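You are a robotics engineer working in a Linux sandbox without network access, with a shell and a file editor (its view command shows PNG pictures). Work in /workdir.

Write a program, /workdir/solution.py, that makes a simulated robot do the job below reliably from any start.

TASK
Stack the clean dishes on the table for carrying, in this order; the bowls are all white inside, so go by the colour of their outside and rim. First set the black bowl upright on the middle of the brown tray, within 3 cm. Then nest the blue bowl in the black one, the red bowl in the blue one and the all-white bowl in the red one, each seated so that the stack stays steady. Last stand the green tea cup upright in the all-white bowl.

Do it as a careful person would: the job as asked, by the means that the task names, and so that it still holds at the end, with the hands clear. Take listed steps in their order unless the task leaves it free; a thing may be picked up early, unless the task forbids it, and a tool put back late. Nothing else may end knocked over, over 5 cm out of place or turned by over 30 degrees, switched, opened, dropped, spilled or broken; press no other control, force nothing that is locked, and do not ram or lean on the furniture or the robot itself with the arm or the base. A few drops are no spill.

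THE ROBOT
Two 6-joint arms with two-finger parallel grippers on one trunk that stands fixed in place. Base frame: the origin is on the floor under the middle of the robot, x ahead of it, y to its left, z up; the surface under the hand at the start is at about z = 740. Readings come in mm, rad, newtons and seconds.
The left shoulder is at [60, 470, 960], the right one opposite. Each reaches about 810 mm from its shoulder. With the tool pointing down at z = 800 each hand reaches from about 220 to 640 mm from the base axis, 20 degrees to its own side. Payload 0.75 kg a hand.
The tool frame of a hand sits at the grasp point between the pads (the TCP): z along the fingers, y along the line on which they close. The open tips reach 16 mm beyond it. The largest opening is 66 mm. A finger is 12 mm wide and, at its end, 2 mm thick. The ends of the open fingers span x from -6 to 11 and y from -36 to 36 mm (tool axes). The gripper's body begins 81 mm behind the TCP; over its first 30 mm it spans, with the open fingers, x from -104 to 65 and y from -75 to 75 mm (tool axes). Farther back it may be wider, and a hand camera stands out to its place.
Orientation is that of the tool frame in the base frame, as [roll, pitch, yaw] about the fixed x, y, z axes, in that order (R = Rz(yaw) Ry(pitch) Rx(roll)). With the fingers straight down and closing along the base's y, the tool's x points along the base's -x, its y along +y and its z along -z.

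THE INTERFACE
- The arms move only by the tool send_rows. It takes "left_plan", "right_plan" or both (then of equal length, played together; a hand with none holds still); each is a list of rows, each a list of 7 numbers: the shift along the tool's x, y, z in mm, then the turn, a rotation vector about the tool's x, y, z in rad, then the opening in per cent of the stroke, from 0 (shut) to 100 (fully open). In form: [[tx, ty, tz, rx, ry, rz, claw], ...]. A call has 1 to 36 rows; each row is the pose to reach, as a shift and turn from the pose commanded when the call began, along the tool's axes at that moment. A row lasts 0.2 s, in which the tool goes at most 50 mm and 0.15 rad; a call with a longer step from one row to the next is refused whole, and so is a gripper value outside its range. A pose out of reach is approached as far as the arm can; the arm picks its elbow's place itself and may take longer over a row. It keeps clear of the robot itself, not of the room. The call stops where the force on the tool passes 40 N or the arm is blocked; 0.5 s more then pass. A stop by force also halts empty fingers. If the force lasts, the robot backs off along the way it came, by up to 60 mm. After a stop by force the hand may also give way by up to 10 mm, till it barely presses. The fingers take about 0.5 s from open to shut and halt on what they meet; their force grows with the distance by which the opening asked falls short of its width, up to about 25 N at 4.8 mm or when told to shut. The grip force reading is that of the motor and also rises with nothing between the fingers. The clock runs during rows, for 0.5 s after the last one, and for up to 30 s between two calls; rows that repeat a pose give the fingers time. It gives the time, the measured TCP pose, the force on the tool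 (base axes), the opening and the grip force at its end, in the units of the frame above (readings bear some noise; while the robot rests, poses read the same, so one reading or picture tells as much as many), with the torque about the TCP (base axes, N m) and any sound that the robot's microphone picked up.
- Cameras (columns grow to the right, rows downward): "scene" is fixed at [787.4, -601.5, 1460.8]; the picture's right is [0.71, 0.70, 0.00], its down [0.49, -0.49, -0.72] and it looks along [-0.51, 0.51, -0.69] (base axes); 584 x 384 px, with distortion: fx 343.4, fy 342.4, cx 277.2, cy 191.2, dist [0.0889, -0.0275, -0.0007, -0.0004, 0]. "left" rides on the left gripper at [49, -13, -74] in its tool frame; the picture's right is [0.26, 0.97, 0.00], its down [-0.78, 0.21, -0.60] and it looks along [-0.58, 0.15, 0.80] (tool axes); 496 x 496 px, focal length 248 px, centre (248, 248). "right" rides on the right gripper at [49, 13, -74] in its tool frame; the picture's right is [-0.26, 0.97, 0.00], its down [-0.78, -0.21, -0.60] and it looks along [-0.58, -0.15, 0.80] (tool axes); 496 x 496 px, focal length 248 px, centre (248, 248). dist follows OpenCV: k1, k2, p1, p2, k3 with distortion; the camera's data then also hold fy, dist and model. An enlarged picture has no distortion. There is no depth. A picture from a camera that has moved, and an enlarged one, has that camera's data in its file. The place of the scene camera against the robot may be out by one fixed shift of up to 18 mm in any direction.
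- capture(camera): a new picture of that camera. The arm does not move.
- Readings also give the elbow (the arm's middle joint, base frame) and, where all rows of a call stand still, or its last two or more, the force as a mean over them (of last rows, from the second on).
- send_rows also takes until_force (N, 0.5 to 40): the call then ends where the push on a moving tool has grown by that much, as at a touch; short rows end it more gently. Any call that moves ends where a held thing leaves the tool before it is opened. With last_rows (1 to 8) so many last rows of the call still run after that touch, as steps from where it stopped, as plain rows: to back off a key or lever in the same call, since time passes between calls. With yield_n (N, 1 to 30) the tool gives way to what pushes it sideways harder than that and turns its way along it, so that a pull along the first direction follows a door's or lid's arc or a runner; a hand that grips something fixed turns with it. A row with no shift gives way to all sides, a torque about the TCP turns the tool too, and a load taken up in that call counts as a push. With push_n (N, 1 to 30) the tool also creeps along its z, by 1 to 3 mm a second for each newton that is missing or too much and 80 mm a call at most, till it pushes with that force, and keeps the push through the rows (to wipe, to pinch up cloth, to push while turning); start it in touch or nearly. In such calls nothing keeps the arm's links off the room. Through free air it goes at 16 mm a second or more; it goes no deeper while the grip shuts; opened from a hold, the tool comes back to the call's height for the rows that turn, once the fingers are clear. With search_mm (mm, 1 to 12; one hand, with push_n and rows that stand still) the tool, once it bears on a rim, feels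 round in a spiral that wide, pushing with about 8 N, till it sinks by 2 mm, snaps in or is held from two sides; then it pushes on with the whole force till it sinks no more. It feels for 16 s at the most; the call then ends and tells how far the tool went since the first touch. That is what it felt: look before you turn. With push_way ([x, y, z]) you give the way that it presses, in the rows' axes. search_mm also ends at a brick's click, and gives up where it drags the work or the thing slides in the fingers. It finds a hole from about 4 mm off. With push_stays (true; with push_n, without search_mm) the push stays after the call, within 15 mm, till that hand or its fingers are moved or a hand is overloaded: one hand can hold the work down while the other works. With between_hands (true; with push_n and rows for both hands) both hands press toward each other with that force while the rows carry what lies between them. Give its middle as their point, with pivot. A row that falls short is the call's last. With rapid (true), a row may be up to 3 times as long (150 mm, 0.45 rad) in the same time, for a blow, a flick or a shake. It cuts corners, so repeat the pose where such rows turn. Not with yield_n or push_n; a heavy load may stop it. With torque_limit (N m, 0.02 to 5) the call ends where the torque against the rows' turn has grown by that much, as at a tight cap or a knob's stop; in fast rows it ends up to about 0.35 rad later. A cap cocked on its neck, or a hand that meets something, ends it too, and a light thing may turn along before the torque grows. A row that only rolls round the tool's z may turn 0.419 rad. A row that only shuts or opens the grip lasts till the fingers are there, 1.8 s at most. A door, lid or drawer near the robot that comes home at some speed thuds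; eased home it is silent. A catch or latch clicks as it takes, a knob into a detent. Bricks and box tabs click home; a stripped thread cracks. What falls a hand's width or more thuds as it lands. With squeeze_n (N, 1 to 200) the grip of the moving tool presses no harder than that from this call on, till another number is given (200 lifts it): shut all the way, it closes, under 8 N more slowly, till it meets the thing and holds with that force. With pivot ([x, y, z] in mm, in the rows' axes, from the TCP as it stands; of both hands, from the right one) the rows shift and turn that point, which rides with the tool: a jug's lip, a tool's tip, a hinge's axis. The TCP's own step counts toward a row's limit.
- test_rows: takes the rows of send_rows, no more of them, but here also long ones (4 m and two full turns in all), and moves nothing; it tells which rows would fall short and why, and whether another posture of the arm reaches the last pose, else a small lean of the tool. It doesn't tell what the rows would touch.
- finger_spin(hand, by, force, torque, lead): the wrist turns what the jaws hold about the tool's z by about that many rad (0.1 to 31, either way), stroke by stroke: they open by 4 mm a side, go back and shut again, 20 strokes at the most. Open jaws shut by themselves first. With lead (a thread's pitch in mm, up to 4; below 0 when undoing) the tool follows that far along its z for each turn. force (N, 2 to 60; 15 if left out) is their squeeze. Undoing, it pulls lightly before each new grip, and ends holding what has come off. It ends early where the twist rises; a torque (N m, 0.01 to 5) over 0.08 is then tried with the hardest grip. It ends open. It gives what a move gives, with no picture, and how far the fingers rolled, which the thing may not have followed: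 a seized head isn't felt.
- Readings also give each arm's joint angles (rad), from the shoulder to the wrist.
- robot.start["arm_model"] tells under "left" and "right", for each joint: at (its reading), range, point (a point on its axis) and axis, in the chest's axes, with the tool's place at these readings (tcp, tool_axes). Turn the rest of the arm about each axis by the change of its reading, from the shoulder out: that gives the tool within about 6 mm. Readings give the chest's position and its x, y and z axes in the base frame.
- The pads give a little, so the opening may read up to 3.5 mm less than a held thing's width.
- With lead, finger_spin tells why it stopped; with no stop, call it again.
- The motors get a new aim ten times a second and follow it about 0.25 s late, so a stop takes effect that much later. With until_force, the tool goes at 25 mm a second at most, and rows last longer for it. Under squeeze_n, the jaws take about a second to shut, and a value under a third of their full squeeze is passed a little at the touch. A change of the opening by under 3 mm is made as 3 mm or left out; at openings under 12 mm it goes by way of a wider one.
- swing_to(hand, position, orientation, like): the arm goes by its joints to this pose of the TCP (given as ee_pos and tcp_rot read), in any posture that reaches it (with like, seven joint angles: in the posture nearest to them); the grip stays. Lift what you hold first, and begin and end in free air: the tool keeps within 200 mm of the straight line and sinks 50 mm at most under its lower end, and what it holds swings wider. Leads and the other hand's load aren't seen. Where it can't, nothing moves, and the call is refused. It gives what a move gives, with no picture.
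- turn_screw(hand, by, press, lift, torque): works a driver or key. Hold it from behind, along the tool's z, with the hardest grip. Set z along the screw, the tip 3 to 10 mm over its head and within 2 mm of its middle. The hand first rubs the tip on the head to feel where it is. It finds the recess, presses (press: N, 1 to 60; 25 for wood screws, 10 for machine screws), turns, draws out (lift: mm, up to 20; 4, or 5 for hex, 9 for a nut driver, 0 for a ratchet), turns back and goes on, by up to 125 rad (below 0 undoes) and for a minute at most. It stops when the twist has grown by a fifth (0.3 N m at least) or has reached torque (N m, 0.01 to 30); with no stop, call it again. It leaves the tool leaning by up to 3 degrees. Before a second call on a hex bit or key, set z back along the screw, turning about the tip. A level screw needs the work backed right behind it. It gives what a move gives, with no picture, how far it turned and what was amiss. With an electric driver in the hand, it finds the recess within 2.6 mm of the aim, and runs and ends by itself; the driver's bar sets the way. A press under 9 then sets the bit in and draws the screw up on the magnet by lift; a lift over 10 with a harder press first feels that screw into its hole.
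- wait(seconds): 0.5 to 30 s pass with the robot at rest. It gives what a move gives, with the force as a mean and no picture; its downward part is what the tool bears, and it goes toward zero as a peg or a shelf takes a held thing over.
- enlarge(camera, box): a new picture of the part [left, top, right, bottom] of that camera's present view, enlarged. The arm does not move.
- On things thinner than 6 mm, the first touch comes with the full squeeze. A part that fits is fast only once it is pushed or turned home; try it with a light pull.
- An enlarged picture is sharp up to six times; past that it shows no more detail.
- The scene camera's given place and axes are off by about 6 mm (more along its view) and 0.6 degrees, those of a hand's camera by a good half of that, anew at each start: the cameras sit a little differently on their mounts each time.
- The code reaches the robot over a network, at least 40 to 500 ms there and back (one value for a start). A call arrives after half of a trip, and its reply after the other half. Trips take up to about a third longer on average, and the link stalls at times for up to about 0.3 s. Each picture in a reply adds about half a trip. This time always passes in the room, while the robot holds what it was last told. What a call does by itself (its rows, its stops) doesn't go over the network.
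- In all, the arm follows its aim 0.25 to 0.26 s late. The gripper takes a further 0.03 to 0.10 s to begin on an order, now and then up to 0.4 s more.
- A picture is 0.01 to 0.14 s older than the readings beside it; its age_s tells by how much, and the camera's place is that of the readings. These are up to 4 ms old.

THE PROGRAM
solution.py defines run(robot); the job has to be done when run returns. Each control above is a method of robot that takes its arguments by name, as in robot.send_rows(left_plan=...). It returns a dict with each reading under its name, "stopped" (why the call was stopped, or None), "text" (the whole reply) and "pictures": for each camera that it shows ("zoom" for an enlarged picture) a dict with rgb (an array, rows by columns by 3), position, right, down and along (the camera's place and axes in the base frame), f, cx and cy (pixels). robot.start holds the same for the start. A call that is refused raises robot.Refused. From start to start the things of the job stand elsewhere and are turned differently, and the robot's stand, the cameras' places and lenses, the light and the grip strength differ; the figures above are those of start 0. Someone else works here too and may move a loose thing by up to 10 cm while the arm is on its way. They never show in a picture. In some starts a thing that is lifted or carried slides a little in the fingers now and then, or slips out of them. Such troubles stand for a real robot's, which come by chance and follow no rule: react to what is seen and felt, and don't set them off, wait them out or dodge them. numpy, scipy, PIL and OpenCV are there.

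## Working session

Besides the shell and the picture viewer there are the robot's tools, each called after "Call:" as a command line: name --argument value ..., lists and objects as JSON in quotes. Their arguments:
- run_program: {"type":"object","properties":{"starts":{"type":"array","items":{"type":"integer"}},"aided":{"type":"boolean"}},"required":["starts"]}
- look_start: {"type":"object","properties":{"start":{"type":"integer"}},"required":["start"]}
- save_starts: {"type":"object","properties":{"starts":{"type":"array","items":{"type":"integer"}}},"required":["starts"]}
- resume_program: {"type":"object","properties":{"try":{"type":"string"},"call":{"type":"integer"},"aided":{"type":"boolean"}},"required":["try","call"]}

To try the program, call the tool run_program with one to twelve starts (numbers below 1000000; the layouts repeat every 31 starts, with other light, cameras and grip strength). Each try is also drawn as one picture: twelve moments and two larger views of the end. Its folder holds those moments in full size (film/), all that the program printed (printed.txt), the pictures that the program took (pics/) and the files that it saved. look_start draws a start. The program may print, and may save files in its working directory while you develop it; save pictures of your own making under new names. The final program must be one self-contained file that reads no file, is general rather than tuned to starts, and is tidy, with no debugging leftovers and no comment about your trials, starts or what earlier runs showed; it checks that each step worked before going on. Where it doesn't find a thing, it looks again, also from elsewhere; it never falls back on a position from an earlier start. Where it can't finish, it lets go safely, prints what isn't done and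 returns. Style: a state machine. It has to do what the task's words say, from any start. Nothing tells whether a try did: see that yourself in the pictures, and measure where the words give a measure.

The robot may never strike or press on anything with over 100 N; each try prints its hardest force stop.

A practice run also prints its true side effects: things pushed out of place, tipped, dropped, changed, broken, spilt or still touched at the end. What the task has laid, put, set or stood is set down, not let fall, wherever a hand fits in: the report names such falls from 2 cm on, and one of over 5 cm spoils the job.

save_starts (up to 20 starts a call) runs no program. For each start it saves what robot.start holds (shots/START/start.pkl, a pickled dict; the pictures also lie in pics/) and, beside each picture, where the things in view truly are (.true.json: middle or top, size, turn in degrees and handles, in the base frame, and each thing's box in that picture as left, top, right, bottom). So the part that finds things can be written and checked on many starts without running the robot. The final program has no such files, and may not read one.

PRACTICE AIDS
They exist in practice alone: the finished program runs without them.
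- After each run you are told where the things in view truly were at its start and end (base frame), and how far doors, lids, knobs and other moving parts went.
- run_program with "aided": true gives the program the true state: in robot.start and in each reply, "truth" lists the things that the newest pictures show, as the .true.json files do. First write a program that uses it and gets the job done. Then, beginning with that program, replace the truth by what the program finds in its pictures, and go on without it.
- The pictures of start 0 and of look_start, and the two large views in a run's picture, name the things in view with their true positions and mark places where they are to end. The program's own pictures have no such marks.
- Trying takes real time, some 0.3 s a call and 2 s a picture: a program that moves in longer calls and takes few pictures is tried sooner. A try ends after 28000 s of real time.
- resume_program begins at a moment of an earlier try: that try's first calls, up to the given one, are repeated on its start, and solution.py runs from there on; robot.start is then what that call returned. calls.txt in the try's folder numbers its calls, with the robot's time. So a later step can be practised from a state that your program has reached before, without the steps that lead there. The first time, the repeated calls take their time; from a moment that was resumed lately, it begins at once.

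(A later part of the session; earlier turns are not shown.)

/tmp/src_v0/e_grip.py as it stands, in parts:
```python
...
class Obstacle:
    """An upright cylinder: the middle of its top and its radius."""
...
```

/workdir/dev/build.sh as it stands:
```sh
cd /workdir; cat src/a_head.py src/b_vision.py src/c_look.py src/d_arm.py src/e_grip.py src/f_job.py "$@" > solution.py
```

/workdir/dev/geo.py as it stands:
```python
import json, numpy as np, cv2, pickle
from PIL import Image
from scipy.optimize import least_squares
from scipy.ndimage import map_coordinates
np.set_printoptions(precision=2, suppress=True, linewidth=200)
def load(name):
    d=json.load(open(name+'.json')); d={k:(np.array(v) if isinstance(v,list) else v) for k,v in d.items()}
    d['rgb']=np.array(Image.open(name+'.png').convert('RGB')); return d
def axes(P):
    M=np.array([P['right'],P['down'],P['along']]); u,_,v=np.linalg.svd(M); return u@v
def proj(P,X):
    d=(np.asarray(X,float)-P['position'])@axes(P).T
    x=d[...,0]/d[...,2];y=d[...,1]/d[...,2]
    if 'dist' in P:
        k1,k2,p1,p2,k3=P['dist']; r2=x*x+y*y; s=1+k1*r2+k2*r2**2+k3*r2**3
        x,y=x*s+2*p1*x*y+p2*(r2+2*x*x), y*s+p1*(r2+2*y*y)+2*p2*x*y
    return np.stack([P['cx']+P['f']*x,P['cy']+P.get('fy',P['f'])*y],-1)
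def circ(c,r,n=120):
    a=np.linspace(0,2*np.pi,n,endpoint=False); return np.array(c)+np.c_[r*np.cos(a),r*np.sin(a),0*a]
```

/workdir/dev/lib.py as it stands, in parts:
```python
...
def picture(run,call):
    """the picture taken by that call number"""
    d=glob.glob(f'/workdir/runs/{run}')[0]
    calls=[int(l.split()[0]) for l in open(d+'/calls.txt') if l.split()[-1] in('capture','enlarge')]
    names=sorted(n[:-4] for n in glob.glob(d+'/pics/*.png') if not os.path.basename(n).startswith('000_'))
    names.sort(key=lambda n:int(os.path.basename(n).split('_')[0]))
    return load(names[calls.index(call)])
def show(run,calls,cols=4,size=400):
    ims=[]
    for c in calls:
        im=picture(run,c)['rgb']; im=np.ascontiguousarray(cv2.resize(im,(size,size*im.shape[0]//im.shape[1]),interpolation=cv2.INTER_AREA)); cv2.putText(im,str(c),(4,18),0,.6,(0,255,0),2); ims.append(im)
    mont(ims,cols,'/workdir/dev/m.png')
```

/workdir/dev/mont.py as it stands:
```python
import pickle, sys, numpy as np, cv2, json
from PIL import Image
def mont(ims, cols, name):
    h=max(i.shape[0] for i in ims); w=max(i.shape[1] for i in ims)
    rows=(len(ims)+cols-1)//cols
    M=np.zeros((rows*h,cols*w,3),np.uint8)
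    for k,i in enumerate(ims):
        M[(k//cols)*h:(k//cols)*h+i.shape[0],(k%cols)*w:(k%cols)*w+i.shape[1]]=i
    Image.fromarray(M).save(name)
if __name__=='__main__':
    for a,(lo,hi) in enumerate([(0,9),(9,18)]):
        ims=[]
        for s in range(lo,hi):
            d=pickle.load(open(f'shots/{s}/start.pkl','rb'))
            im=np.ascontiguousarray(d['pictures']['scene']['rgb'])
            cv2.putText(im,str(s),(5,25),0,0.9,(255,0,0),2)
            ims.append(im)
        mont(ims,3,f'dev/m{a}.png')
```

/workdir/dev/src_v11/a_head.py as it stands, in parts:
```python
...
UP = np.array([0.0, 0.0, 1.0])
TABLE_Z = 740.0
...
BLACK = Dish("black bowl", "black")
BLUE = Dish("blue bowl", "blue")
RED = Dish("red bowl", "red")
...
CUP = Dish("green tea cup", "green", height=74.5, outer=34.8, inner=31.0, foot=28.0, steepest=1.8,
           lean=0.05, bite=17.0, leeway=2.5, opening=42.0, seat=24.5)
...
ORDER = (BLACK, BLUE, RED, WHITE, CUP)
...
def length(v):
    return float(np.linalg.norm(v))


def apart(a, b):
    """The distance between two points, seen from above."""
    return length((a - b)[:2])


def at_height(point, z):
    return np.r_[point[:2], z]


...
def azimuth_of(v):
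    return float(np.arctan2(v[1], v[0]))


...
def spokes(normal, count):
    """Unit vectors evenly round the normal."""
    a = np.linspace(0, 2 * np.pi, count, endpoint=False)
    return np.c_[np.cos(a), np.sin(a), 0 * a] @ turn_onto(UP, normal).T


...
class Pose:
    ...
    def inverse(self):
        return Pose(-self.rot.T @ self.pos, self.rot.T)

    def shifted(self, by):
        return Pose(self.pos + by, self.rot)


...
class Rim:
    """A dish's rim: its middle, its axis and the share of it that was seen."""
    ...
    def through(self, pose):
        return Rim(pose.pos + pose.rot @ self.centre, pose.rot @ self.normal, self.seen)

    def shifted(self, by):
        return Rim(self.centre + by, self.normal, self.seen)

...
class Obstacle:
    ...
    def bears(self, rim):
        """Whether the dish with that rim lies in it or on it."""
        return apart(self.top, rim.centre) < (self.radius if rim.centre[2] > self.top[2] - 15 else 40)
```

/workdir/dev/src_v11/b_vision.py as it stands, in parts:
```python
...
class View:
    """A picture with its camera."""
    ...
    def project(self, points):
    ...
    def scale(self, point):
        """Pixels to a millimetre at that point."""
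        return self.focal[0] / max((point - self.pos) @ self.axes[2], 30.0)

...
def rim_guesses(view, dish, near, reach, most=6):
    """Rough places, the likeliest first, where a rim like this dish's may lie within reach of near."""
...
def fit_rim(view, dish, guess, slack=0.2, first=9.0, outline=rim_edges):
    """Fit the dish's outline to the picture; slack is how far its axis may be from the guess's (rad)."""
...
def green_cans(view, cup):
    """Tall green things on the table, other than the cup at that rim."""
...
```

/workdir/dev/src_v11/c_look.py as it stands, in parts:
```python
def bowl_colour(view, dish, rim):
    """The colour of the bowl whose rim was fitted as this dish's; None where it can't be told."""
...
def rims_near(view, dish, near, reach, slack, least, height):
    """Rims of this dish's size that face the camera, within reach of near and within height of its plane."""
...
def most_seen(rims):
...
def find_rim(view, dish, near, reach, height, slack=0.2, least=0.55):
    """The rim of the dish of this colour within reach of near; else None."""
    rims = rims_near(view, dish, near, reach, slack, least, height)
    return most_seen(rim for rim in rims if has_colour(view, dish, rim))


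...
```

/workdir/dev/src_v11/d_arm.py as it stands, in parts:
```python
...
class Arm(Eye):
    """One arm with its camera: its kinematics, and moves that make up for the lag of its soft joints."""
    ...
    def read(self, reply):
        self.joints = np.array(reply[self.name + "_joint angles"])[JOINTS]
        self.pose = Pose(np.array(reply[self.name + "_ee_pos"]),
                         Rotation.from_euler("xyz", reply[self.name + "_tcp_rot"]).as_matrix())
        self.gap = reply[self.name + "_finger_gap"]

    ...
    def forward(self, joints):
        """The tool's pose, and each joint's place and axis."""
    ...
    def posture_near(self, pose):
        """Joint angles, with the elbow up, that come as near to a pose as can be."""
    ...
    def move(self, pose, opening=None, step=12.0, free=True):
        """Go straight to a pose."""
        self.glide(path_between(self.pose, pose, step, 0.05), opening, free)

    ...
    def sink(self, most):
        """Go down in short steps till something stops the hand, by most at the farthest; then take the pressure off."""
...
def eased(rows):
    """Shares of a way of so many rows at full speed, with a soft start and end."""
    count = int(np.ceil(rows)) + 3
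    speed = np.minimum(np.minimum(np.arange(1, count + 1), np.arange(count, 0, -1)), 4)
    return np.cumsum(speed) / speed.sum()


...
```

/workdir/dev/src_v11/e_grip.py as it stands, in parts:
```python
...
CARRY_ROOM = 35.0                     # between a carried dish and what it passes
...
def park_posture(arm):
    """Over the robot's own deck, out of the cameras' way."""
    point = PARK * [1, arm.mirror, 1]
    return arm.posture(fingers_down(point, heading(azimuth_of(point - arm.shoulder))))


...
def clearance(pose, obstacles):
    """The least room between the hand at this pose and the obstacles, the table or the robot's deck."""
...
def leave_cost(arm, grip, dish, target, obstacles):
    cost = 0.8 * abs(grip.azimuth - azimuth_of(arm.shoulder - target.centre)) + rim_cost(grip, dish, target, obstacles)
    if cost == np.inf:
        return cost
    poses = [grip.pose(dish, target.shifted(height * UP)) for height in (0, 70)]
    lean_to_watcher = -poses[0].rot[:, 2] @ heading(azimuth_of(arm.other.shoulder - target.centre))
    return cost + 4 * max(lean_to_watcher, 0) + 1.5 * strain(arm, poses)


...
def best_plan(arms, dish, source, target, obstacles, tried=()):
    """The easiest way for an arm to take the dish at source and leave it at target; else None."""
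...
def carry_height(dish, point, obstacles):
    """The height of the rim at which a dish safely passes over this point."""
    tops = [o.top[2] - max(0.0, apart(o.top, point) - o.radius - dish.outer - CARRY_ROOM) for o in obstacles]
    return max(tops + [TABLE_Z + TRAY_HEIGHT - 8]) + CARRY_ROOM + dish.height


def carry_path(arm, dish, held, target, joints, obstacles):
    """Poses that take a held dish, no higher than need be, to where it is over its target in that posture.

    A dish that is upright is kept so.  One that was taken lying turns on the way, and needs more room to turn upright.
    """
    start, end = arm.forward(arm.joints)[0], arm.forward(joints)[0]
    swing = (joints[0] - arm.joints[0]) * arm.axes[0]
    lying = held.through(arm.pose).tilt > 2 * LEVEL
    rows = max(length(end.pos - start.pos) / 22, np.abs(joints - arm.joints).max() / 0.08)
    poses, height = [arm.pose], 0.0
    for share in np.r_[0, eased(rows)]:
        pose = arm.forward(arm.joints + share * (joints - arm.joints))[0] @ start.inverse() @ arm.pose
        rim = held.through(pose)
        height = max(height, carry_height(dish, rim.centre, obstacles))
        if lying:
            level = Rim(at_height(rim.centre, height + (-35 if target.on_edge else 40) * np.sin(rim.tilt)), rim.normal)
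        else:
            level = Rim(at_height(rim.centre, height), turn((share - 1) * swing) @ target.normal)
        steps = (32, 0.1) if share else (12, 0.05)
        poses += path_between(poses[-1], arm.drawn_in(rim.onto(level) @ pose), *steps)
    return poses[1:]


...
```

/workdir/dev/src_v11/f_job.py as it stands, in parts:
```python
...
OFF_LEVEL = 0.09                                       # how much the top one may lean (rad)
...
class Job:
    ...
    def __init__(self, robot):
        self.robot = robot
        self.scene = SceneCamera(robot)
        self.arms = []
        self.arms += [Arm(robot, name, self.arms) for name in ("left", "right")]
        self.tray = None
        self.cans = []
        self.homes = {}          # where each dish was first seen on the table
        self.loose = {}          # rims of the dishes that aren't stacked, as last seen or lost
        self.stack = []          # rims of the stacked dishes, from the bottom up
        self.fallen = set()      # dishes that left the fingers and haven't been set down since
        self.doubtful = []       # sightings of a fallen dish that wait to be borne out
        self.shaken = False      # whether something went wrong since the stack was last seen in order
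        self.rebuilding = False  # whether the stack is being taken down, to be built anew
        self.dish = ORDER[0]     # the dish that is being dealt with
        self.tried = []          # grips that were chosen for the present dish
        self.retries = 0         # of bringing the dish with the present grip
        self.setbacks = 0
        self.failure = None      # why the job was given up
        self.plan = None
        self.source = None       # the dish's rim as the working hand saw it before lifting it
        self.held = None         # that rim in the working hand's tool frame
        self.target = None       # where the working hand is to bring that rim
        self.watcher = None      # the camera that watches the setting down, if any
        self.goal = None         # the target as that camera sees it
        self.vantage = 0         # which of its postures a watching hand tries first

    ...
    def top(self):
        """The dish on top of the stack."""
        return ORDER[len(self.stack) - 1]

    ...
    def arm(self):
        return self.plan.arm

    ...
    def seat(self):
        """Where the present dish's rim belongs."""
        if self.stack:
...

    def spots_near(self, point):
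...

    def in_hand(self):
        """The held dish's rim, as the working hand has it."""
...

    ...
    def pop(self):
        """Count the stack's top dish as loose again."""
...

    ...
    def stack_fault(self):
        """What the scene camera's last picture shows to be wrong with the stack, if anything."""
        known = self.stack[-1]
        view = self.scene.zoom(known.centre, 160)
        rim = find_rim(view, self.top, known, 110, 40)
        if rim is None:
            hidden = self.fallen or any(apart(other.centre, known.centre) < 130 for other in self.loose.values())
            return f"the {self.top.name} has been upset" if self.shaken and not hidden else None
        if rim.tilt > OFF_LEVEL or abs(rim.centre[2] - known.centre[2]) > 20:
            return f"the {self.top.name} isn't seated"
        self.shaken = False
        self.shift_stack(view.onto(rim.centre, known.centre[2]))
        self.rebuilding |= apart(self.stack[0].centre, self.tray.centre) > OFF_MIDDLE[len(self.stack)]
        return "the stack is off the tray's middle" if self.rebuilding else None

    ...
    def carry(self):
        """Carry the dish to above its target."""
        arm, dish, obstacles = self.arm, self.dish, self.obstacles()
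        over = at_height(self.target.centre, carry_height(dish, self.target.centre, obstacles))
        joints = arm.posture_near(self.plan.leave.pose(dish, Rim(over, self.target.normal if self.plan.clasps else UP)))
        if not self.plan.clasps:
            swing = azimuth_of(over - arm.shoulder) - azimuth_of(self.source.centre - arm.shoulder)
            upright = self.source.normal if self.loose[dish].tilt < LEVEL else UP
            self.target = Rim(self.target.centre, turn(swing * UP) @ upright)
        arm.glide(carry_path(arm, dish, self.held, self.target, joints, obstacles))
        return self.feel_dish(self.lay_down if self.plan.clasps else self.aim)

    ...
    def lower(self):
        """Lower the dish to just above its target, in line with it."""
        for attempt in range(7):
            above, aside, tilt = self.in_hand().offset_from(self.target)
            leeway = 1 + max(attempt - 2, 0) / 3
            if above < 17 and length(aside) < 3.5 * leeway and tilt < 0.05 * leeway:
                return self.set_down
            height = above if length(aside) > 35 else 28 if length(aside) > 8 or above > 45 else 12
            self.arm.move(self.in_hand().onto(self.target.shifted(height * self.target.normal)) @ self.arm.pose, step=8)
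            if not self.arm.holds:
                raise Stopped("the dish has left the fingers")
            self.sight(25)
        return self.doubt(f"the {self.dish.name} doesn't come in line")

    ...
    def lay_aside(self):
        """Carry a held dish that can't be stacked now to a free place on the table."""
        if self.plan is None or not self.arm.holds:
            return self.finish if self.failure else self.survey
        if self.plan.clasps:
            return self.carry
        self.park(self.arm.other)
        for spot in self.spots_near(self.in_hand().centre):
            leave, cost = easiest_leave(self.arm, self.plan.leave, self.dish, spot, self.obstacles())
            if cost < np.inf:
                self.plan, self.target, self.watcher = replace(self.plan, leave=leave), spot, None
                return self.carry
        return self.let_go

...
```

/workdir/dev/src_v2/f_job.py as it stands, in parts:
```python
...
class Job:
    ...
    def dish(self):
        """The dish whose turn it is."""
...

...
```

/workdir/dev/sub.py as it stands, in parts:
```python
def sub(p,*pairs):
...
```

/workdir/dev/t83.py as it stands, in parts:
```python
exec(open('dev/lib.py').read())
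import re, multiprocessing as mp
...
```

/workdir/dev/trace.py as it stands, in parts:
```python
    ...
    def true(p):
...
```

View /workdir/runs/050_start313/film.png

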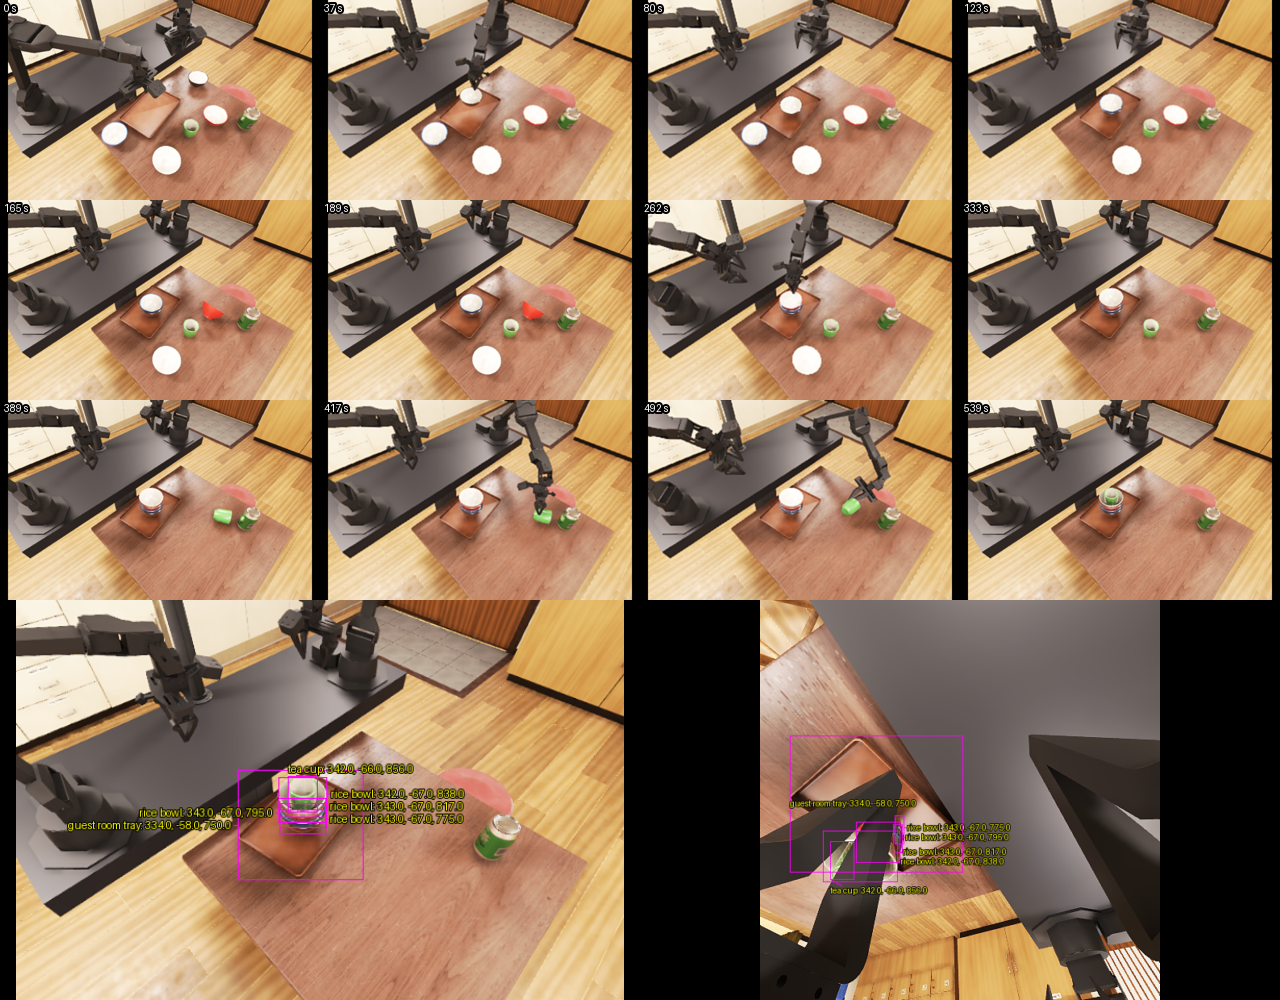

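```bash
cd /workdir; awk '$1>=256 && $1<=275' runs/050_start314/forces.txt; awk '$1>=258 && $1<=275{print $1,$2,"| aim",$11,$12,$13,$14,$15,$16,"| got",$17,$18,$19,$20,$21,$22}' runs/050_start314/lags.txt; tail -22 runs/050_start314/trace.txt | cut -c1-170; cat > dev/t82.py <<'E'
exec(open('dev/lib.py').read())
ims=[]
for run,call,c,sh in (('050_start317',127,[306,-34,838],7.7),('050_start317',160,[306,-34,838],7.7)):
    p=picture(run,call); v=View(p,sh*UP); near=Rim(np.array(c,float),UP); print(v.size, v.white)
    R=list(rims_near(v,RED,near,110,0.2,0.55,40))
    for g in [near]+rim_guesses(v,RED,near,110,4):
        r=fit_rim(v,RED,g); print('  guess',g.centre,'->',r and (r.centre,round(r.seen,2),round(r.tilt,2),bowl_colour(v,RED,r)))
    c0=v.project(R[0].centre); h=int(90*v.scale(R[0].centre)); x0,y0=int(c0[0]-h),int(c0[1]-h*.7); K=4
    for im in (v.rgb,np.repeat(v.pale[...,None],3,2)):
        im=cv2.resize(im.clip(0,255).astype(np.uint8)[y0:y0+int(1.4*h),x0:x0+2*h],None,fx=K,fy=K,interpolation=cv2.INTER_NEAREST)
        for q in v.project(R[0].centre+RED.edge*spokes(R[0].normal,72)): cv2.circle(im,tuple(int(x) for x in (q-[x0,y0]+.5)*K),2,(0,255,0),-1)
        ims.append(cv2.resize(im,(600,420)))
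mont(ims,2,'dev/m.png')
E
python dev/t82.py
```

```text
256 left -3.7 16.0 2.7 1.339 0.489 1.759 -1.251 1.031 0.651 41.9 5
258 left -1.9 11.2 2.5 1.339 0.49 1.758 -1.251 1.031 0.653 4.3 5
259 left 0.7 0.6 -12.2 1.337 0.375 1.702 -1.15 1.093 0.454 4.3 11
261 left -15.3 24.0 -8.6 1.019 0.602 0.96 -0.37 1.436 1.482 4.3 36
262 left -13.5 12.8 -2.1 0.784 0.66 0.93 0.159 1.316 2.4 4.3 23
264 left -1.9 1.4 -10.7 0.782 0.623 0.897 0.154 1.4 2.407 4.3 7
266 left -20.3 20.9 -6.6 0.766 0.693 0.922 0.22 1.353 2.386 4.3 13
268 left -1.6 2.8 -11.0 0.768 0.628 0.913 0.218 1.41 2.405 4.3 6
270 left -20.8 18.7 -7.1 0.766 0.677 0.92 0.215 1.368 2.393 4.0 12
272 left -2.8 1.7 -11.7 0.764 0.623 0.909 0.211 1.428 2.405 4.0 7
274 left -20.5 19.8 -7.6 0.77 0.682 0.922 0.215 1.356 2.382 4.0 12
259 1 | aim 1.339 0.3724 1.701 -1.1598 1.0936 0.4662 | got 1.337 0.375 1.702 -1.15 1.093 0.454
262 1 | aim 0.7827 0.6478 0.9347 0.1654 1.3018 2.393 | got 0.784 0.66 0.93 0.159 1.316 2.4
264 1 | aim 0.784 0.6027 0.9302 0.1569 1.3723 2.4092 | got 0.782 0.623 0.897 0.154 1.4 2.407
266 1 | aim 0.7644 0.7001 0.8969 0.2221 1.3674 2.3859 | got 0.766 0.693 0.922 0.22 1.353 2.386
268 1 | aim 0.766 0.6363 0.9225 0.2176 1.4079 2.3984 | got 0.768 0.628 0.913 0.218 1.41 2.405
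270 1 | aim 0.7655 0.6776 0.9133 0.2182 1.3694 2.3876 | got 0.766 0.677 0.92 0.215 1.368 2.393
272 1 | aim 0.766 0.6204 0.9197 0.2129 1.4236 2.4052 | got 0.764 0.623 0.909 0.211 1.428 2.405
274 1 | aim 0.7663 0.6825 0.9093 0.2158 1.3641 2.3873 | got 0.77 0.682 0.922 0.215 1.356 2.382
AIM #351 t518
LOWER #351 t518
   SETBACK a move was stopped (out of reach)
RECOVER #351 t518
   #353 held_rim green [464.  48. 991.] d[ 0. -0.  0.] n0.2 s0.62  TRUE [463  47 954]t1y27
LAY_ASIDE #353 t520
CARRY #353 t520
   #355 held_rim green [474.  42. 955.] d[-0.  0.  0.] n0.5 s0.62  TRUE [473  41 918]t1y27
AIM #355 t524
LOWER #355 t524
   SETBACK a move was stopped (out of reach)
LAY_ASIDE #355 t524
CARRY #355 t524
   #357 held_rim green [475.  39. 952.] d[ 0. -0.  0.] n0.4 s0.62  TRUE [474  38 914]t1y27
AIM #357 t526
LOWER #357 t526
   SETBACK a move was stopped (out of reach)
LET_GO #357 t526
RELEASE #361 t531
FINISH #365 t545
REPORT #365 t545
END ['bowl[332  35 775]t0y69', 'tray[325  46 750]t0y-93', 'bowl[332  35 788]t0y-147', 'bowl[332  35 808]t0y95', 'bowl[331  36 831]t5y72', ' cup[455 -35 771]t87y4']
[584 385] 228.0
  guess [306. -34. 838.] -> (array([306.97, -35.29, 839.66]), 0.56, 0.1, 'red')
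  guess [306. -34. 838.] -> (array([306.97, -35.29, 839.66]), 0.56, 0.1, 'red')
[584 385] 228.0
  guess [306. -34. 838.] -> (array([305.52, -34.62, 838.  ]), 0.8, 0.02, 'red')
  guess [306. -34. 838.] -> (array([305.52, -34.62, 838.  ]), 0.8, 0.02, 'red')
```

View /workdir/dev/m.png

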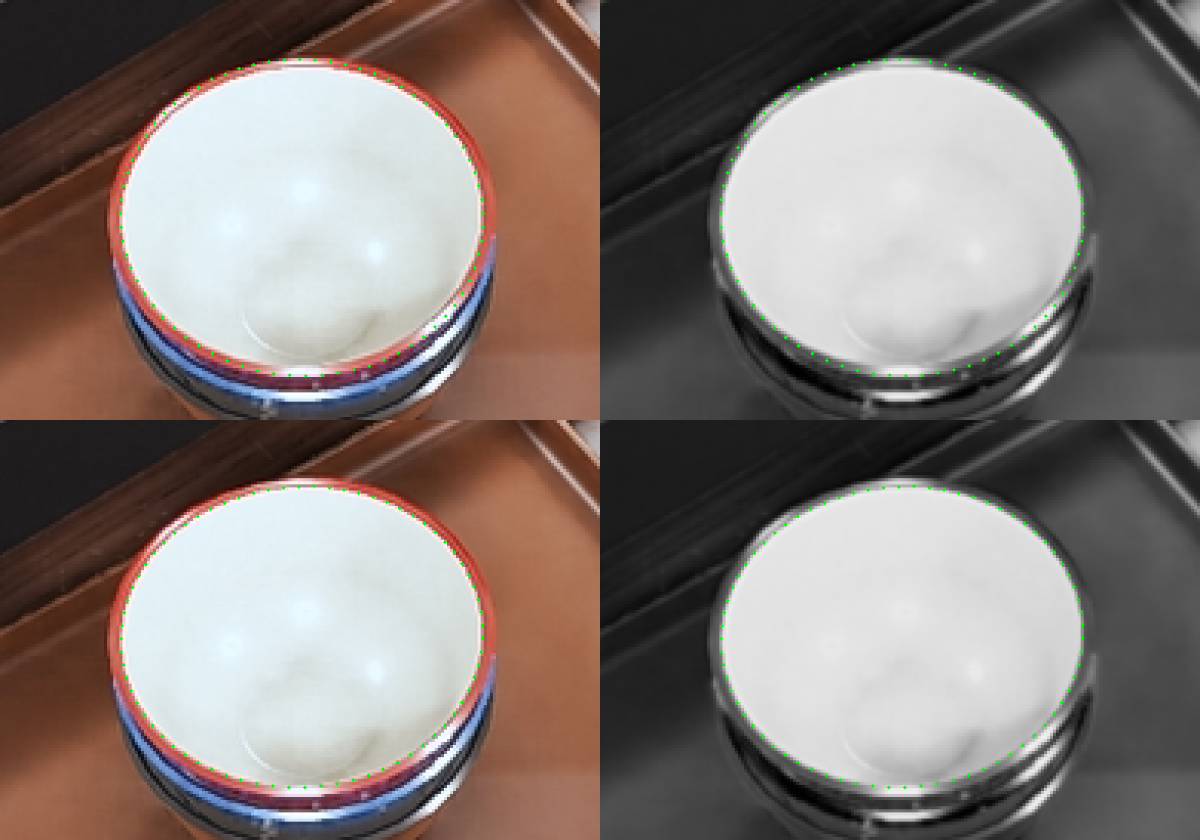

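```bash
cd /workdir; awk '$1>=355 && $1<=363' runs/050_start314/forces.txt; awk '$1>=355 && $1<=363{print $1,$2,"| aim",$11,$12,$13,$14,$15,$16,"| got",$17,$18,$19,$20,$21,$22,"| cmd",$23,$24,$25,$26,$27,$28}' runs/050_start314/lags.txt; grep -h "stack_fault" runs/0{34,38,39,40,46,47,50}_*/trace.txt -H | grep -v NONE | awk '{for(i=1;i<=NF;i++) if($i ~ /^n[0-9.]+$/ && substr($i,2)+0>3) print}' | cut -c1-190
```

```text
356 left -7.6 7.1 -2.0 0.771 0.695 0.906 0.199 1.361 2.396 4.0 9
358 left 8.2 -8.7 4.4 0.771 0.695 0.941 0.201 1.33 2.393 4.0 3
359 left -7.4 7.7 -1.8 0.771 0.695 0.941 0.197 1.33 2.388 4.0 3
360 left -7.3 7.5 2.2 0.771 0.695 0.939 0.197 1.319 2.388 4.0 3
361 left 10.0 -9.8 -0.7 0.771 0.695 0.941 0.197 1.318 2.388 4.0 2
362 left 12.8 -12.3 1.3 0.771 0.695 0.941 0.197 1.318 2.388 21.1 5
363 left -2.0 0.3 -9.7 0.757 0.634 0.935 0.195 1.375 2.386 21.1 8
356 1 | aim 0.7734 0.6978 0.902 0.1929 1.3623 2.394 | got 0.771 0.695 0.906 0.199 1.361 2.396 | cmd 0.7697 0.6942 0.9063 0.2006 1.3437 2.3898
358 1 | aim 0.771 0.6957 0.918 0.1995 1.3487 2.3935 | got 0.771 0.695 0.941 0.201 1.33 2.393 | cmd 0.7697 0.6942 0.9335 0.2006 1.3223 2.3873
359 1 | aim 0.7715 0.6973 0.9292 0.1995 1.3384 2.3928 | got 0.771 0.695 0.941 0.197 1.33 2.388 | cmd 0.7697 0.6964 0.9296 0.195 1.3211 2.3873
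360 1 | aim 0.7717 0.699 0.9384 0.1981 1.328 2.39 | got 0.771 0.695 0.939 0.197 1.319 2.388 | cmd 0.7697 0.6982 0.9387 0.195 1.3017 2.3918
363 1 | aim 0.7604 0.6449 0.9335 0.1964 1.3765 2.3889 | got 0.757 0.634 0.935 0.195 1.375 2.386 | cmd 0.7571 0.5939 0.9339 0.1956 1.3592 2.3858
runs/034_start187/trace.txt:   #188 stack_fault red [ 339. -139.  847.] d[-4. -3.  1.] n7.2 s0.84  TRUE [ 348 -127  816]t7y-143 [ 348 -125  797]t7y31
runs/034_start187/trace.txt:   #225 stack_fault white [ 337. -141.  866.] d[-2. -2. -2.] n7.9 s0.89  TRUE [ 350 -130  837]t8y161 [ 349 -127  815]t7y-142
runs/034_start187/trace.txt:   #240 stack_fault white [ 337. -141.  866.] d[-1.  0. -2.] n7.9 s0.89  TRUE [ 350 -130  837]t8y161 [ 349 -127  815]t7y-142
runs/034_start187/trace.txt:   #277 stack_fault green [ 339. -145.  893.] d[ 2. -4. -1.] n8.3 s1.00  TRUE [ 350 -132  854]t9y6 [ 350 -129  837]t9y161
runs/034_start187/trace.txt:   #329 stack_fault green [ 338. -143.  890.] d[ 2. -3. -4.] n7.2 s1.00  TRUE [ 351 -132  853]t8y165 [ 351 -128  836]t8y160
runs/034_start198/trace.txt:   #132 stack_fault blue [315. -66. 826.] d[-3.  0. -4.] n5.0 s0.65  TRUE [317 -42 796]t1y-140 [317 -42 775]t0y126
runs/038_start201/trace.txt:   #260 stack_fault white [321.  28. 858.] d[ 2.  1. -5.] n4.4 s0.88  TRUE [309  17 825]t4y-12 [310  17 809]t0y-84
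runs/038_start201/trace.txt:   #306 stack_fault green [320.  29. 882.] d[-1.  1. -5.] n3.2 s1.00  TRUE [309  18 843]t3y128 [309  17 825]t3y-12
runs/038_start223/trace.txt:   #124 stack_fault blue [331. 105. 825.] d[-5.  1.  0.] n4.9 s0.80  TRUE [318  89 791]t4y73 [319  90 775]t0y-34
runs/038_start223/trace.txt:   #167 stack_fault red [330. 104. 838.] d[-1. -1. -1.] n4.3 s0.78  TRUE [318  88 804]t4y39 [317  87 790]t4y75
runs/038_start223/trace.txt:   #193 stack_fault red [330. 104. 838.] d[-0.  0. -1.] n4.2 s0.82  TRUE [318  88 804]t4y39 [317  87 790]t4y75
runs/038_start223/trace.txt:   #230 stack_fault white [327. 108. 855.] d[-3.  4. -4.] n3.7 s0.86  TRUE [319  89 825]t3y-19 [318  88 803]t3y39
runs/039_start230/trace.txt:   #168 stack_fault white [283. -53. 853.] d[-0. -1. -1.] n3.8 s0.72  TRUE [299 -50 825]t4y-102 [299 -50 811]t4y114
runs/040_start257/trace.txt:   #92 stack_fault blue [ 327. -104.  824.] d[ 3. -2.  2.] n3.2 s0.67  TRUE [321 -92 788]t0y-75 [321 -92 775]t0y105
runs/047_start84/trace.txt:   #127 stack_fault red [366.  -1. 844.] d[-1.  0.  1.] n3.7 s0.69  TRUE [354 -15 812]t0y68 [354 -15 794]t0y98
runs/047_start84/trace.txt:   #143 stack_fault red [368.  -1. 847.] d[ 2. -1.  5.] n3.6 s0.67  TRUE [354 -15 812]t0y68 [354 -15 794]t0y98
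runs/047_start84/trace.txt:   #166 stack_fault red [369.  -2. 839.] d[ 1. -1. -4.] n3.5 s0.71  TRUE [353 -15 801]t0y69 [353 -15 788]t0y105
runs/050_start314/trace.txt:   #249 stack_fault white [329.  27. 861.] d[ 1. -0.  1.] n4.8 s0.77  TRUE [336  34 854]t63y-137 [331  36 831]t5y73
runs/050_start317/trace.txt:   #127 stack_fault red [307. -35. 840.] d[ 1. -1.  2.] n5.5 s0.60  TRUE [300 -39 807]t0y45 [300 -39 794]t0y153
runs/050_start317/trace.txt:   #138 stack_fault red [309. -37. 843.] d[ 4. -2.  7.] n5.6 s0.56  TRUE [300 -39 807]t0y45 [300 -39 794]t0y153
runs/050_start317/trace.txt:   #149 stack_fault red [309. -37. 843.] d[ 4. -3.  7.] n5.6 s0.65  TRUE [300 -39 807]t0y45 [300 -39 794]t0y153
runs/050_start317/trace.txt:   #183 stack_fault red [308. -36. 841.] d[ 3. -2.  5.] n5.6 s0.60  TRUE [300 -39 807]t0y45 [300 -39 794]t0y153
runs/050_start317/trace.txt:   #194 stack_fault red [308. -36. 841.] d[ 3. -2.  4.] n5.6 s0.62  TRUE [300 -39 807]t0y45 [300 -39 794]t0y153
```

```bash
cd /workdir; cat > dev/t86.py <<'E'
"""carry heights on the 31 layouts, by the planner alone"""
exec(open('dev/lib.py').read())
import sys, multiprocessing as mp
if len(sys.argv)>1: exec(open(f'dev/{sys.argv[1]}/e_grip.py').read())
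def one(s):
    class R: start=pickle.load(open(f'shots/{s}/start.pkl','rb'))
    arms=[]; arms+=[Arm(R,n,arms) for n in('left','right')]
    T=json.load(open(f'shots/{s}/pics/000_scene.true.json'))['things']
    tray=[t for t in T if 'tray' in t['name']][0]; D=[t for t in T if t['name'] in('rice bowl','tea cup')]
    if len(D)<5: return []
    loose={d:Rim(at_height(np.array(t['centre'],float),TABLE_Z+d.height),UP) for d,t in zip(ORDER,D)}
    cans=green_cans(View(R.start['pictures']['scene']),loose[CUP]); stack=[]; out=[]
    for d in ORDER:
        for a in arms: a.joints=park_posture(a); a.pose=a.forward(a.joints)[0]; a.opening=66
        src=loose.pop(d); seat=stack[-1].shifted(d.seat*UP) if stack else Rim(at_height(np.array(tray['centre'],float),805),UP)
        obs=cans+[Obstacle(r.centre,k.outer) for k,r in (loose|dict(zip(ORDER,stack))).items()]
        p=best_plan(arms,d,src,seat,obs); a=p.arm
        pose=p.take.pose(d,src); held=src.through(pose.inverse()); a.joints=a.posture_near(pose.shifted(22*UP)); a.pose=a.forward(a.joints)[0]
        over=at_height(seat.centre,carry_height(d,seat.centre,obs))
        P=carry_path(a,d,held,seat,a.posture_near(p.leave.pose(d,Rim(over,UP))),obs)
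        C=np.array([held.through(q).centre for q in P]); h=C[:,2]-d.height-TABLE_Z
        room=min(max(apart(o.top,c)-o.radius-d.outer,c[2]-d.height-o.top[2]) for c in C for o in obs)
        out.append((s,d.colour,len(h),h.mean(),h.max(),np.mean(h>120),room,min(clearance(q,obs) for q in P),p.cost,h[-1]))
        stack.append(seat)
    return out
if __name__=='__main__':
    with mp.Pool(2) as p: R=sum(p.map(one,range(31)),[])
    for c in ('black','blue','red','white','green'):
        V=np.array([r[2:] for r in R if r[1]==c],float); print(c,len(V),'rows %.0f mean h %.0f max h'%(V[:,0].mean(),V[:,1].mean()),np.percentile(V[:,2],[50,80,100]).round(),'share>120 %.2f'%V[:,3].mean(),'dish room',np.percentile(V[:,4],[0,10]).round(),'hand room',np.percentile(V[:,5],[0,10]).round(),'cost %.2f'%V[:,6].mean(),'end',np.percentile(V[:,7],[50,100]).round())
E
time OMP_NUM_THREADS=1 python dev/t86.py
```

```text
black 31 rows 32 mean h 59 max h [54. 79. 96.] share>120 0.00 dish room [24. 35.] hand room [62. 65.] cost 0.49 end [54. 96.]
blue 31 rows 33 mean h 80 max h [100. 100. 100.] share>120 0.00 dish room [35. 35.] hand room [58. 63.] cost 0.52 end [100. 100.]
red 31 rows 25 mean h 97 max h [117. 124. 157.] share>120 0.16 dish room [34. 35.] hand room [65. 65.] cost 0.23 end [117. 157.]
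white 31 rows 22 mean h 97 max h [134. 134. 134.] share>120 0.45 dish room [35. 35.] hand room [65. 65.] cost 0.39 end [134. 134.]
green 31 rows 23 mean h 108 max h [151. 151. 151.] share>120 0.51 dish room [33. 34.] hand room [33. 65.] cost 2.15 end [151. 151.]
real	1m2.193s
user	1m39.554s
sys	0m2.075s
```

```bash
cd /workdir; cat > /tmp/e.py <<'E'
exec(open('dev/sub.py').read())
sub('e_grip.py',
('''    poses, height = [arm.pose], 0.0
    for share in np.r_[0, eased(rows)]:
        pose = arm.forward(arm.joints + share * (joints - arm.joints))[0] @ start.inverse() @ arm.pose
        rim = held.through(pose)
''','''    shares = np.r_[0, eased(rows)]
    way = [arm.forward(arm.joints + share * (joints - arm.joints))[0] @ start.inverse() @ arm.pose for share in shares]
    rims = [held.through(pose) for pose in way]
    obstacles = [o for o in obstacles if o.is_neared([rim.centre for rim in rims], dish.outer + 20)]
    poses, height = [arm.pose], 0.0
    for share, pose, rim in zip(shares, way, rims):
'''),
('''    poses = [grip.pose(dish, target.shifted(height * UP)) for height in (0, 70)]
    lean''','''    poses = [grip.pose(dish, rim) for rim in (target, hovering(dish, target, obstacles))]
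    lean'''),
('''def carry_path(''','''def hovering(dish, rim, obstacles):
    """That rim, brought to the height at which the dish passes there."""
    return Rim(at_height(rim.centre, carry_height(dish, rim.centre, obstacles)), rim.normal)


def carry_path('''))
sub('a_head.py',
('''self.top[2] - 15 else 40)
''','''self.top[2] - 15 else 40)

    def is_neared(self, way, room):
        """Whether these points come nearer to it than the first one is, or leave it less than that room."""
        return min(apart(self.top, point) for point in way) < max(apart(self.top, way[0]) - 3, self.radius + room)
'''))
sub('f_job.py',
('''        rim = find_rim(view, self.top, known, 110, 40)
''','''        rim = most_seen(filter(None, (find_rim(view, self.top, known, 110, 40, slack) for slack in (0.2, 0.02))))
'''),
('''        over = at_height(self.target.centre, carry_height(dish, self.target.centre, obstacles))
        joints = arm.posture_near(self.plan.leave.pose(dish, Rim(over, self.target.normal if self.plan.clasps else UP)))
        if not self.plan.clasps:
            swing = azimuth_of(over - arm.shoulder) - azimuth_of(self.source.centre - arm.shoulder)
''','''        over = hovering(dish, self.target if self.plan.clasps else Rim(self.target.centre, UP), obstacles)
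        joints = arm.posture_near(self.plan.leave.pose(dish, over))
        if not self.plan.clasps:
            swing = azimuth_of(over.centre - arm.shoulder) - azimuth_of(self.source.centre - arm.shoulder)
'''),
('''        for attempt in range(7):
            above, aside, tilt''','''        clear = hovering(self.dish, self.target, self.obstacles()).centre[2] - self.target.centre[2]
        for attempt in range(7):
            above, aside, tilt'''),
('height = above if length(aside) > 35','height = clear if length(aside) > 35'),
('''        for spot in self.spots_near(self.in_hand().centre):
''','''        for spot in self.spots_near(self.in_hand().centre)[max(self.retries - 2, 0):]:
'''),
('''        self.watcher = None
        self.arm.sink(150)
''','''        self.watcher, rim = None, self.in_hand()
        beneath = [o for o in self.obstacles() if o.is_neared([rim.centre], self.dish.outer + 20)]
        free_way = rim.centre[2] - carry_height(self.dish, rim.centre, beneath) + CARRY_ROOM - 10
        if free_way > 0:
            self.arm.move(self.arm.pose.shifted(-free_way * UP), step=8)
        self.arm.sink(150)
'''))
E
python /tmp/e.py; OMP_NUM_THREADS=1 python dev/t86.py; cat > dev/t82.py <<'E'
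exec(open('dev/lib.py').read())
for run,call,d,c,sh in (('050_start317',127,RED,[306,-34,838],7.7),('050_start317',138,RED,[305,-35,836],7.7),('050_start317',149,RED,[305,-35,836],7.7),('050_start317',183,RED,[305,-35,836],7.7),('047_start84',143,RED,[366,0,842],0),('034_start198',132,BLUE,[318,-66,830],0),('034_start187',188,RED,[343,-136,846],0),('038_start223',124,BLUE,[336,104,825],-2.3),('047_start87',176,BLUE,[315,-45,815],3.1),('047_start113',247,BLUE,[369,80,823],-18.1),('047_start82',89,BLACK,[359,60,805],-5)):
    v=View(picture(run,call),sh*UP); near=Rim(np.array(c,float),UP)
    print(run,call,[r and (r.centre.round(),round(r.seen,2),round(r.tilt,3)) for r in (find_rim(v,d,near,110,40,s) for s in (.2,.02))])
E
python dev/t82.py
```

```text
black 31 rows 29 mean h 57 max h [47. 79. 96.] share>120 0.00 dish room [24. 35.] hand room [62. 65.] cost 0.51 end [47. 96.]
blue 31 rows 33 mean h 79 max h [100. 100. 100.] share>120 0.00 dish room [35. 35.] hand room [58. 63.] cost 0.51 end [100. 100.]
red 31 rows 22 mean h 87 max h [117. 117. 117.] share>120 0.00 dish room [34. 35.] hand room [65. 65.] cost 0.23 end [117. 117.]
white 31 rows 22 mean h 97 max h [134. 134. 134.] share>120 0.45 dish room [35. 35.] hand room [65. 65.] cost 0.40 end [134. 134.]
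green 31 rows 22 mean h 104 max h [151. 151. 151.] share>120 0.50 dish room [34. 35.] hand room [33. 65.] cost 2.15 end [151. 151.]
050_start317 127 [(array([307., -35., 840.]), 0.56, 0.097), (array([310., -37., 843.]), 0.62, 0.052)]
050_start317 138 [(array([309., -36., 842.]), 0.62, 0.099), (array([310., -37., 843.]), 0.61, 0.05)]
050_start317 149 [(array([309., -36., 843.]), 0.62, 0.099), (array([309., -36., 841.]), 0.62, 0.05)]
050_start317 183 [(array([306., -35., 838.]), 0.81, 0.022), (array([306., -35., 838.]), 0.82, 0.022)]
047_start84 143 [(array([368.,  -1., 847.]), 0.67, 0.062), (array([368.,  -1., 847.]), 0.69, 0.062)]
034_start198 132 [(array([315., -66., 844.]), 0.66, 0.087), (array([315., -66., 844.]), 0.69, 0.086)]
034_start187 188 [(array([ 340., -139.,  840.]), 0.84, 0.126), None]
038_start223 124 [(array([331., 105., 825.]), 0.8, 0.086), (array([331., 105., 825.]), 0.8, 0.086)]
047_start87 176 [(array([329., -34., 823.]), 0.57, 0.036), (array([329., -34., 823.]), 0.57, 0.036)]
047_start113 247 [(array([370.,  71., 828.]), 0.58, 0.047), (array([371.,  70., 829.]), 0.62, 0.045)]
047_start82 89 [None, None]
```

```bash
cd /workdir; cat > /tmp/e.py <<'E'
exec(open('dev/sub.py').read())
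sub('f_job.py',
('''        rim = most_seen(filter(None, (find_rim(view, self.top, known, 110, 40, slack) for slack in (0.2, 0.02))))
''','''        rim = find_rim(view, self.top, known, 110, 40)
'''),
('''        if rim.tilt > OFF_LEVEL or abs(rim.centre[2] - known.centre[2]) > 20:
''','''        unsure = max(0.8 - rim.seen, 0) / 4        # glare on a rim falsifies its tilt
        if rim.tilt > OFF_LEVEL + unsure or abs(rim.centre[2] - known.centre[2]) > 20:
'''))
E
python /tmp/e.py; sh dev/build.sh; python dev/lint.py; sh dev/build.sh dev/trace.py dev/mishap2.py; rm -rf dev/src_v12; cp -r src dev/src_v12; grep -v find_dishes runs/050_start316/trace.txt | awk '/MISHAP white/{f=1} f' | sed -n 14,50p | cut -c1-170;  grep -B9 "fingers don't get" runs/050_start3{12,16,17,20}/trace.txt | grep -v "find_\|RECONS\|STRADDLE\|WATCH" | cut -c14-190
```

```text
once ['__matmul__']
body_edges {'dish'}
view {'picture'}
pose {'dish'}
1853
   #190 straddle white [485.  32. 802.] d[3. 4. 2.] n6.5 s0.69 togo [ 0.4  6.1 29.5] TRUE [477  42 771]t0y-52
   #192 straddle white [486.  31. 802.] d[-1.  1.  0.] n6.3 s0.53 togo [ 1.  -0.8  1.8] TRUE [477  42 771]t0y-52
   #194 straddle white [487.  30. 802.] d[ 1. -1.  0.] n6.2 s0.31 togo [-0.2  6.1 -5.2] TRUE [477  42 771]t0y-52
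   #196 straddle white [486.  31. 802.] d[-1.  0. -1.] n6.4 s0.56 togo [-2.4 -0.9  0.1] TRUE [477  42 771]t0y-52
PINCH #196 t347
   F [ 3.   2.8 -0.3] gap 5.3 z 808.0
LIFT #197 t350
   #199 held_rim white [487.  32. 822.] d[ 1.  1. -1.] n6.5 s0.54  TRUE [479  43 790]t1y-52
CARRY #199 t352
   #201 held_rim white [319.  84. 936.] d[-0.  0. -0.] n6.6 s0.44  TRUE [313  93 904]t0y-38 [315  93 809]t1y89
AIM #201 t358
   #203 carried_rim white NONE  TRUE [312  93 904]t0y-38 [315  93 809]t1y89
   SETBACK the all-white bowl isn't to be seen over the stack
RECOVER #203 t358
   #206 held_rim white [318.  83. 970.] d[-0. -0.  0.] n6.6 s0.51  TRUE [312  92 938]t0y-39 [315  93 809]t1y89
CARRY #206 t367
   #208 held_rim white [320.  87. 937.] d[ 0.  0. -0.] n6.7 s0.49  TRUE [313  96 905]t0y-38 [315  93 809]t1y89
AIM #208 t371
STEP_ASIDE #208 t371
WATCH #209 t375
   #212 find_stack red [316.  83. 845.] d[ 1. -1. -3.] n2.9 s0.99  TRUE [315  93 809]t1y89 [315  93 795]t1y17
CARRY #212 t378
   #214 held_rim white [319.  84. 939.] d[ 0.  0. -0.] n6.4 s0.52  TRUE [312  93 908]t1y-38 [315  93 809]t1y89
AIM #214 t383
   #216 carried_rim white [311.  85. 946.] d[ 4. -6.  3.] n1.8 s0.54  TRUE [312  94 908]t1y-38 [315  93 809]t1y89
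LOWER #216 t383
   #218 carried_rim white [308.  86. 891.] d[-7.  1. -1.] n2.6 s0.58  TRUE [308  96 854]t1y-38 [315  93 809]t1y89
   #220 carried_rim white [314.  85. 875.] d[-2.  1. -1.] n2.8 s0.56  TRUE [314  95 837]t1y-37 [315  93 808]t1y89
SET_DOWN #220 t392
   #226 carried_rim white [316.  85. 868.] d[-1. -0.  1.] n2.2 s0.58  TRUE [315  96 830]t1y-38 [315  96 808]t1y89
   F [ 4.5  5.3 -1.6] gap 5.3 z 865.0
RELEASE #226 t400
CHECK #230 t414
   #231 check white [315.  85. 869.] d[-0.  2.  7.] n2.1 s0.62 above 6.8 aside [-0.2  1.4] tilt 1.1 F [ 4.  11.8  0.9] TRUE [315  96 830]t1y-38 [315  96 808]t1y89
SURVEY #231 t414
   #236 stack_fault white [313.  92. 858.] d[-5.  6. -7.] n0.9 s0.87  TRUE [315  96 830]t1y-38 [315  96 808]t1y89
CHOOSE #236 t418
t312/trace.txt-CHOOSE #175 t274
t312/trace.txt-    red left az 209/120 f1 p0.00 c0.2 tray [357.2 -53.3 760. ] cans [array([720., 128., 862.])] shift [ 0.   0.  -3.9]
t312/trace.txt-REACH #178 t283
t312/trace.txt-   #180 reach red [481. 234. 810.] d[15.  8.  8.] n5.5 s0.89  TRUE [468 229 771]t0y-143
t312/trace.txt-   #182 straddle red NONE  TRUE 
t312/trace.txt:   SETBACK the fingers don't get round the red bowl's rim

t316/trace.txt-CHOOSE #236 t418
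t316/trace.txt-    green left az 177/124 f-1 p0.30 c1.3 tray [319.   93.5 760. ] cans [array([720., 280., 862.])] shift [ 0.   0.  10.9]
t316/trace.txt-REACH #239 t426
t316/trace.txt-   #241 reach green [587. 126. 818.] d[ 5. -2.  5.] n1.3 s0.88  TRUE [583 132 778]t0y153
t316/trace.txt-   #243 straddle green NONE  TRUE 
t316/trace.txt:   SETBACK the fingers don't get round the green tea cup's rim

t317/trace.txt-REACH #274 t360
t317/trace.txt-   #277 reach green [513. -97. 781.] d[-1. -4.  6.] n89.5 s0.99  TRUE [476 -78 771]t87y59
t317/trace.txt-   #279 straddle green [512. -99. 778.] d[-1. -2. -3.] n88.5 s0.84 togo [ 0.6  4.1 48.9] TRUE [476 -78 771]t87y59
t317/trace.txt-   #281 straddle green [ 505. -102.  780.] d[-7. -3.  1.] n84.8 s0.74 togo [-7.8  3.4 -3.7] TRUE [473 -77 772]t84y55
t317/trace.txt-   #283 straddle green [ 505. -105.  779.] d[-7. -6.  1.] n87.9 s0.82 togo [-7.9  5.  39.8] TRUE [473 -79 771]t87y49
t317/trace.txt-   #285 straddle green [ 487. -111.  781.] d[-18.  -7.   2.] n83.8 s0.72 togo [-16.7  17.2 -11.9] TRUE [464 -76 773]t82y34
t317/trace.txt-   #287 straddle green NONE  TRUE [466 -85 771]t87y24
t317/trace.txt:   SETBACK the fingers don't get round the green tea cup's rim

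t320/trace.txt-CHOOSE #56 t87
t320/trace.txt-    blue right az -216/-129 f-1 p0.00 c0.5 tray [370.9 -78.4 760. ] cans [] shift [0.  0.  3.3]
t320/trace.txt-REACH #59 t108
t320/trace.txt-   #61 reach blue [ 421. -319.  814.] d[26.  5.  8.] n7.4 s0.84  TRUE [ 399 -323  771]t0y-168
t320/trace.txt-   #63 straddle blue NONE  TRUE [ 467 -320  771]t0y-175
t320/trace.txt:   SETBACK the fingers don't get round the blue bowl's rim
```

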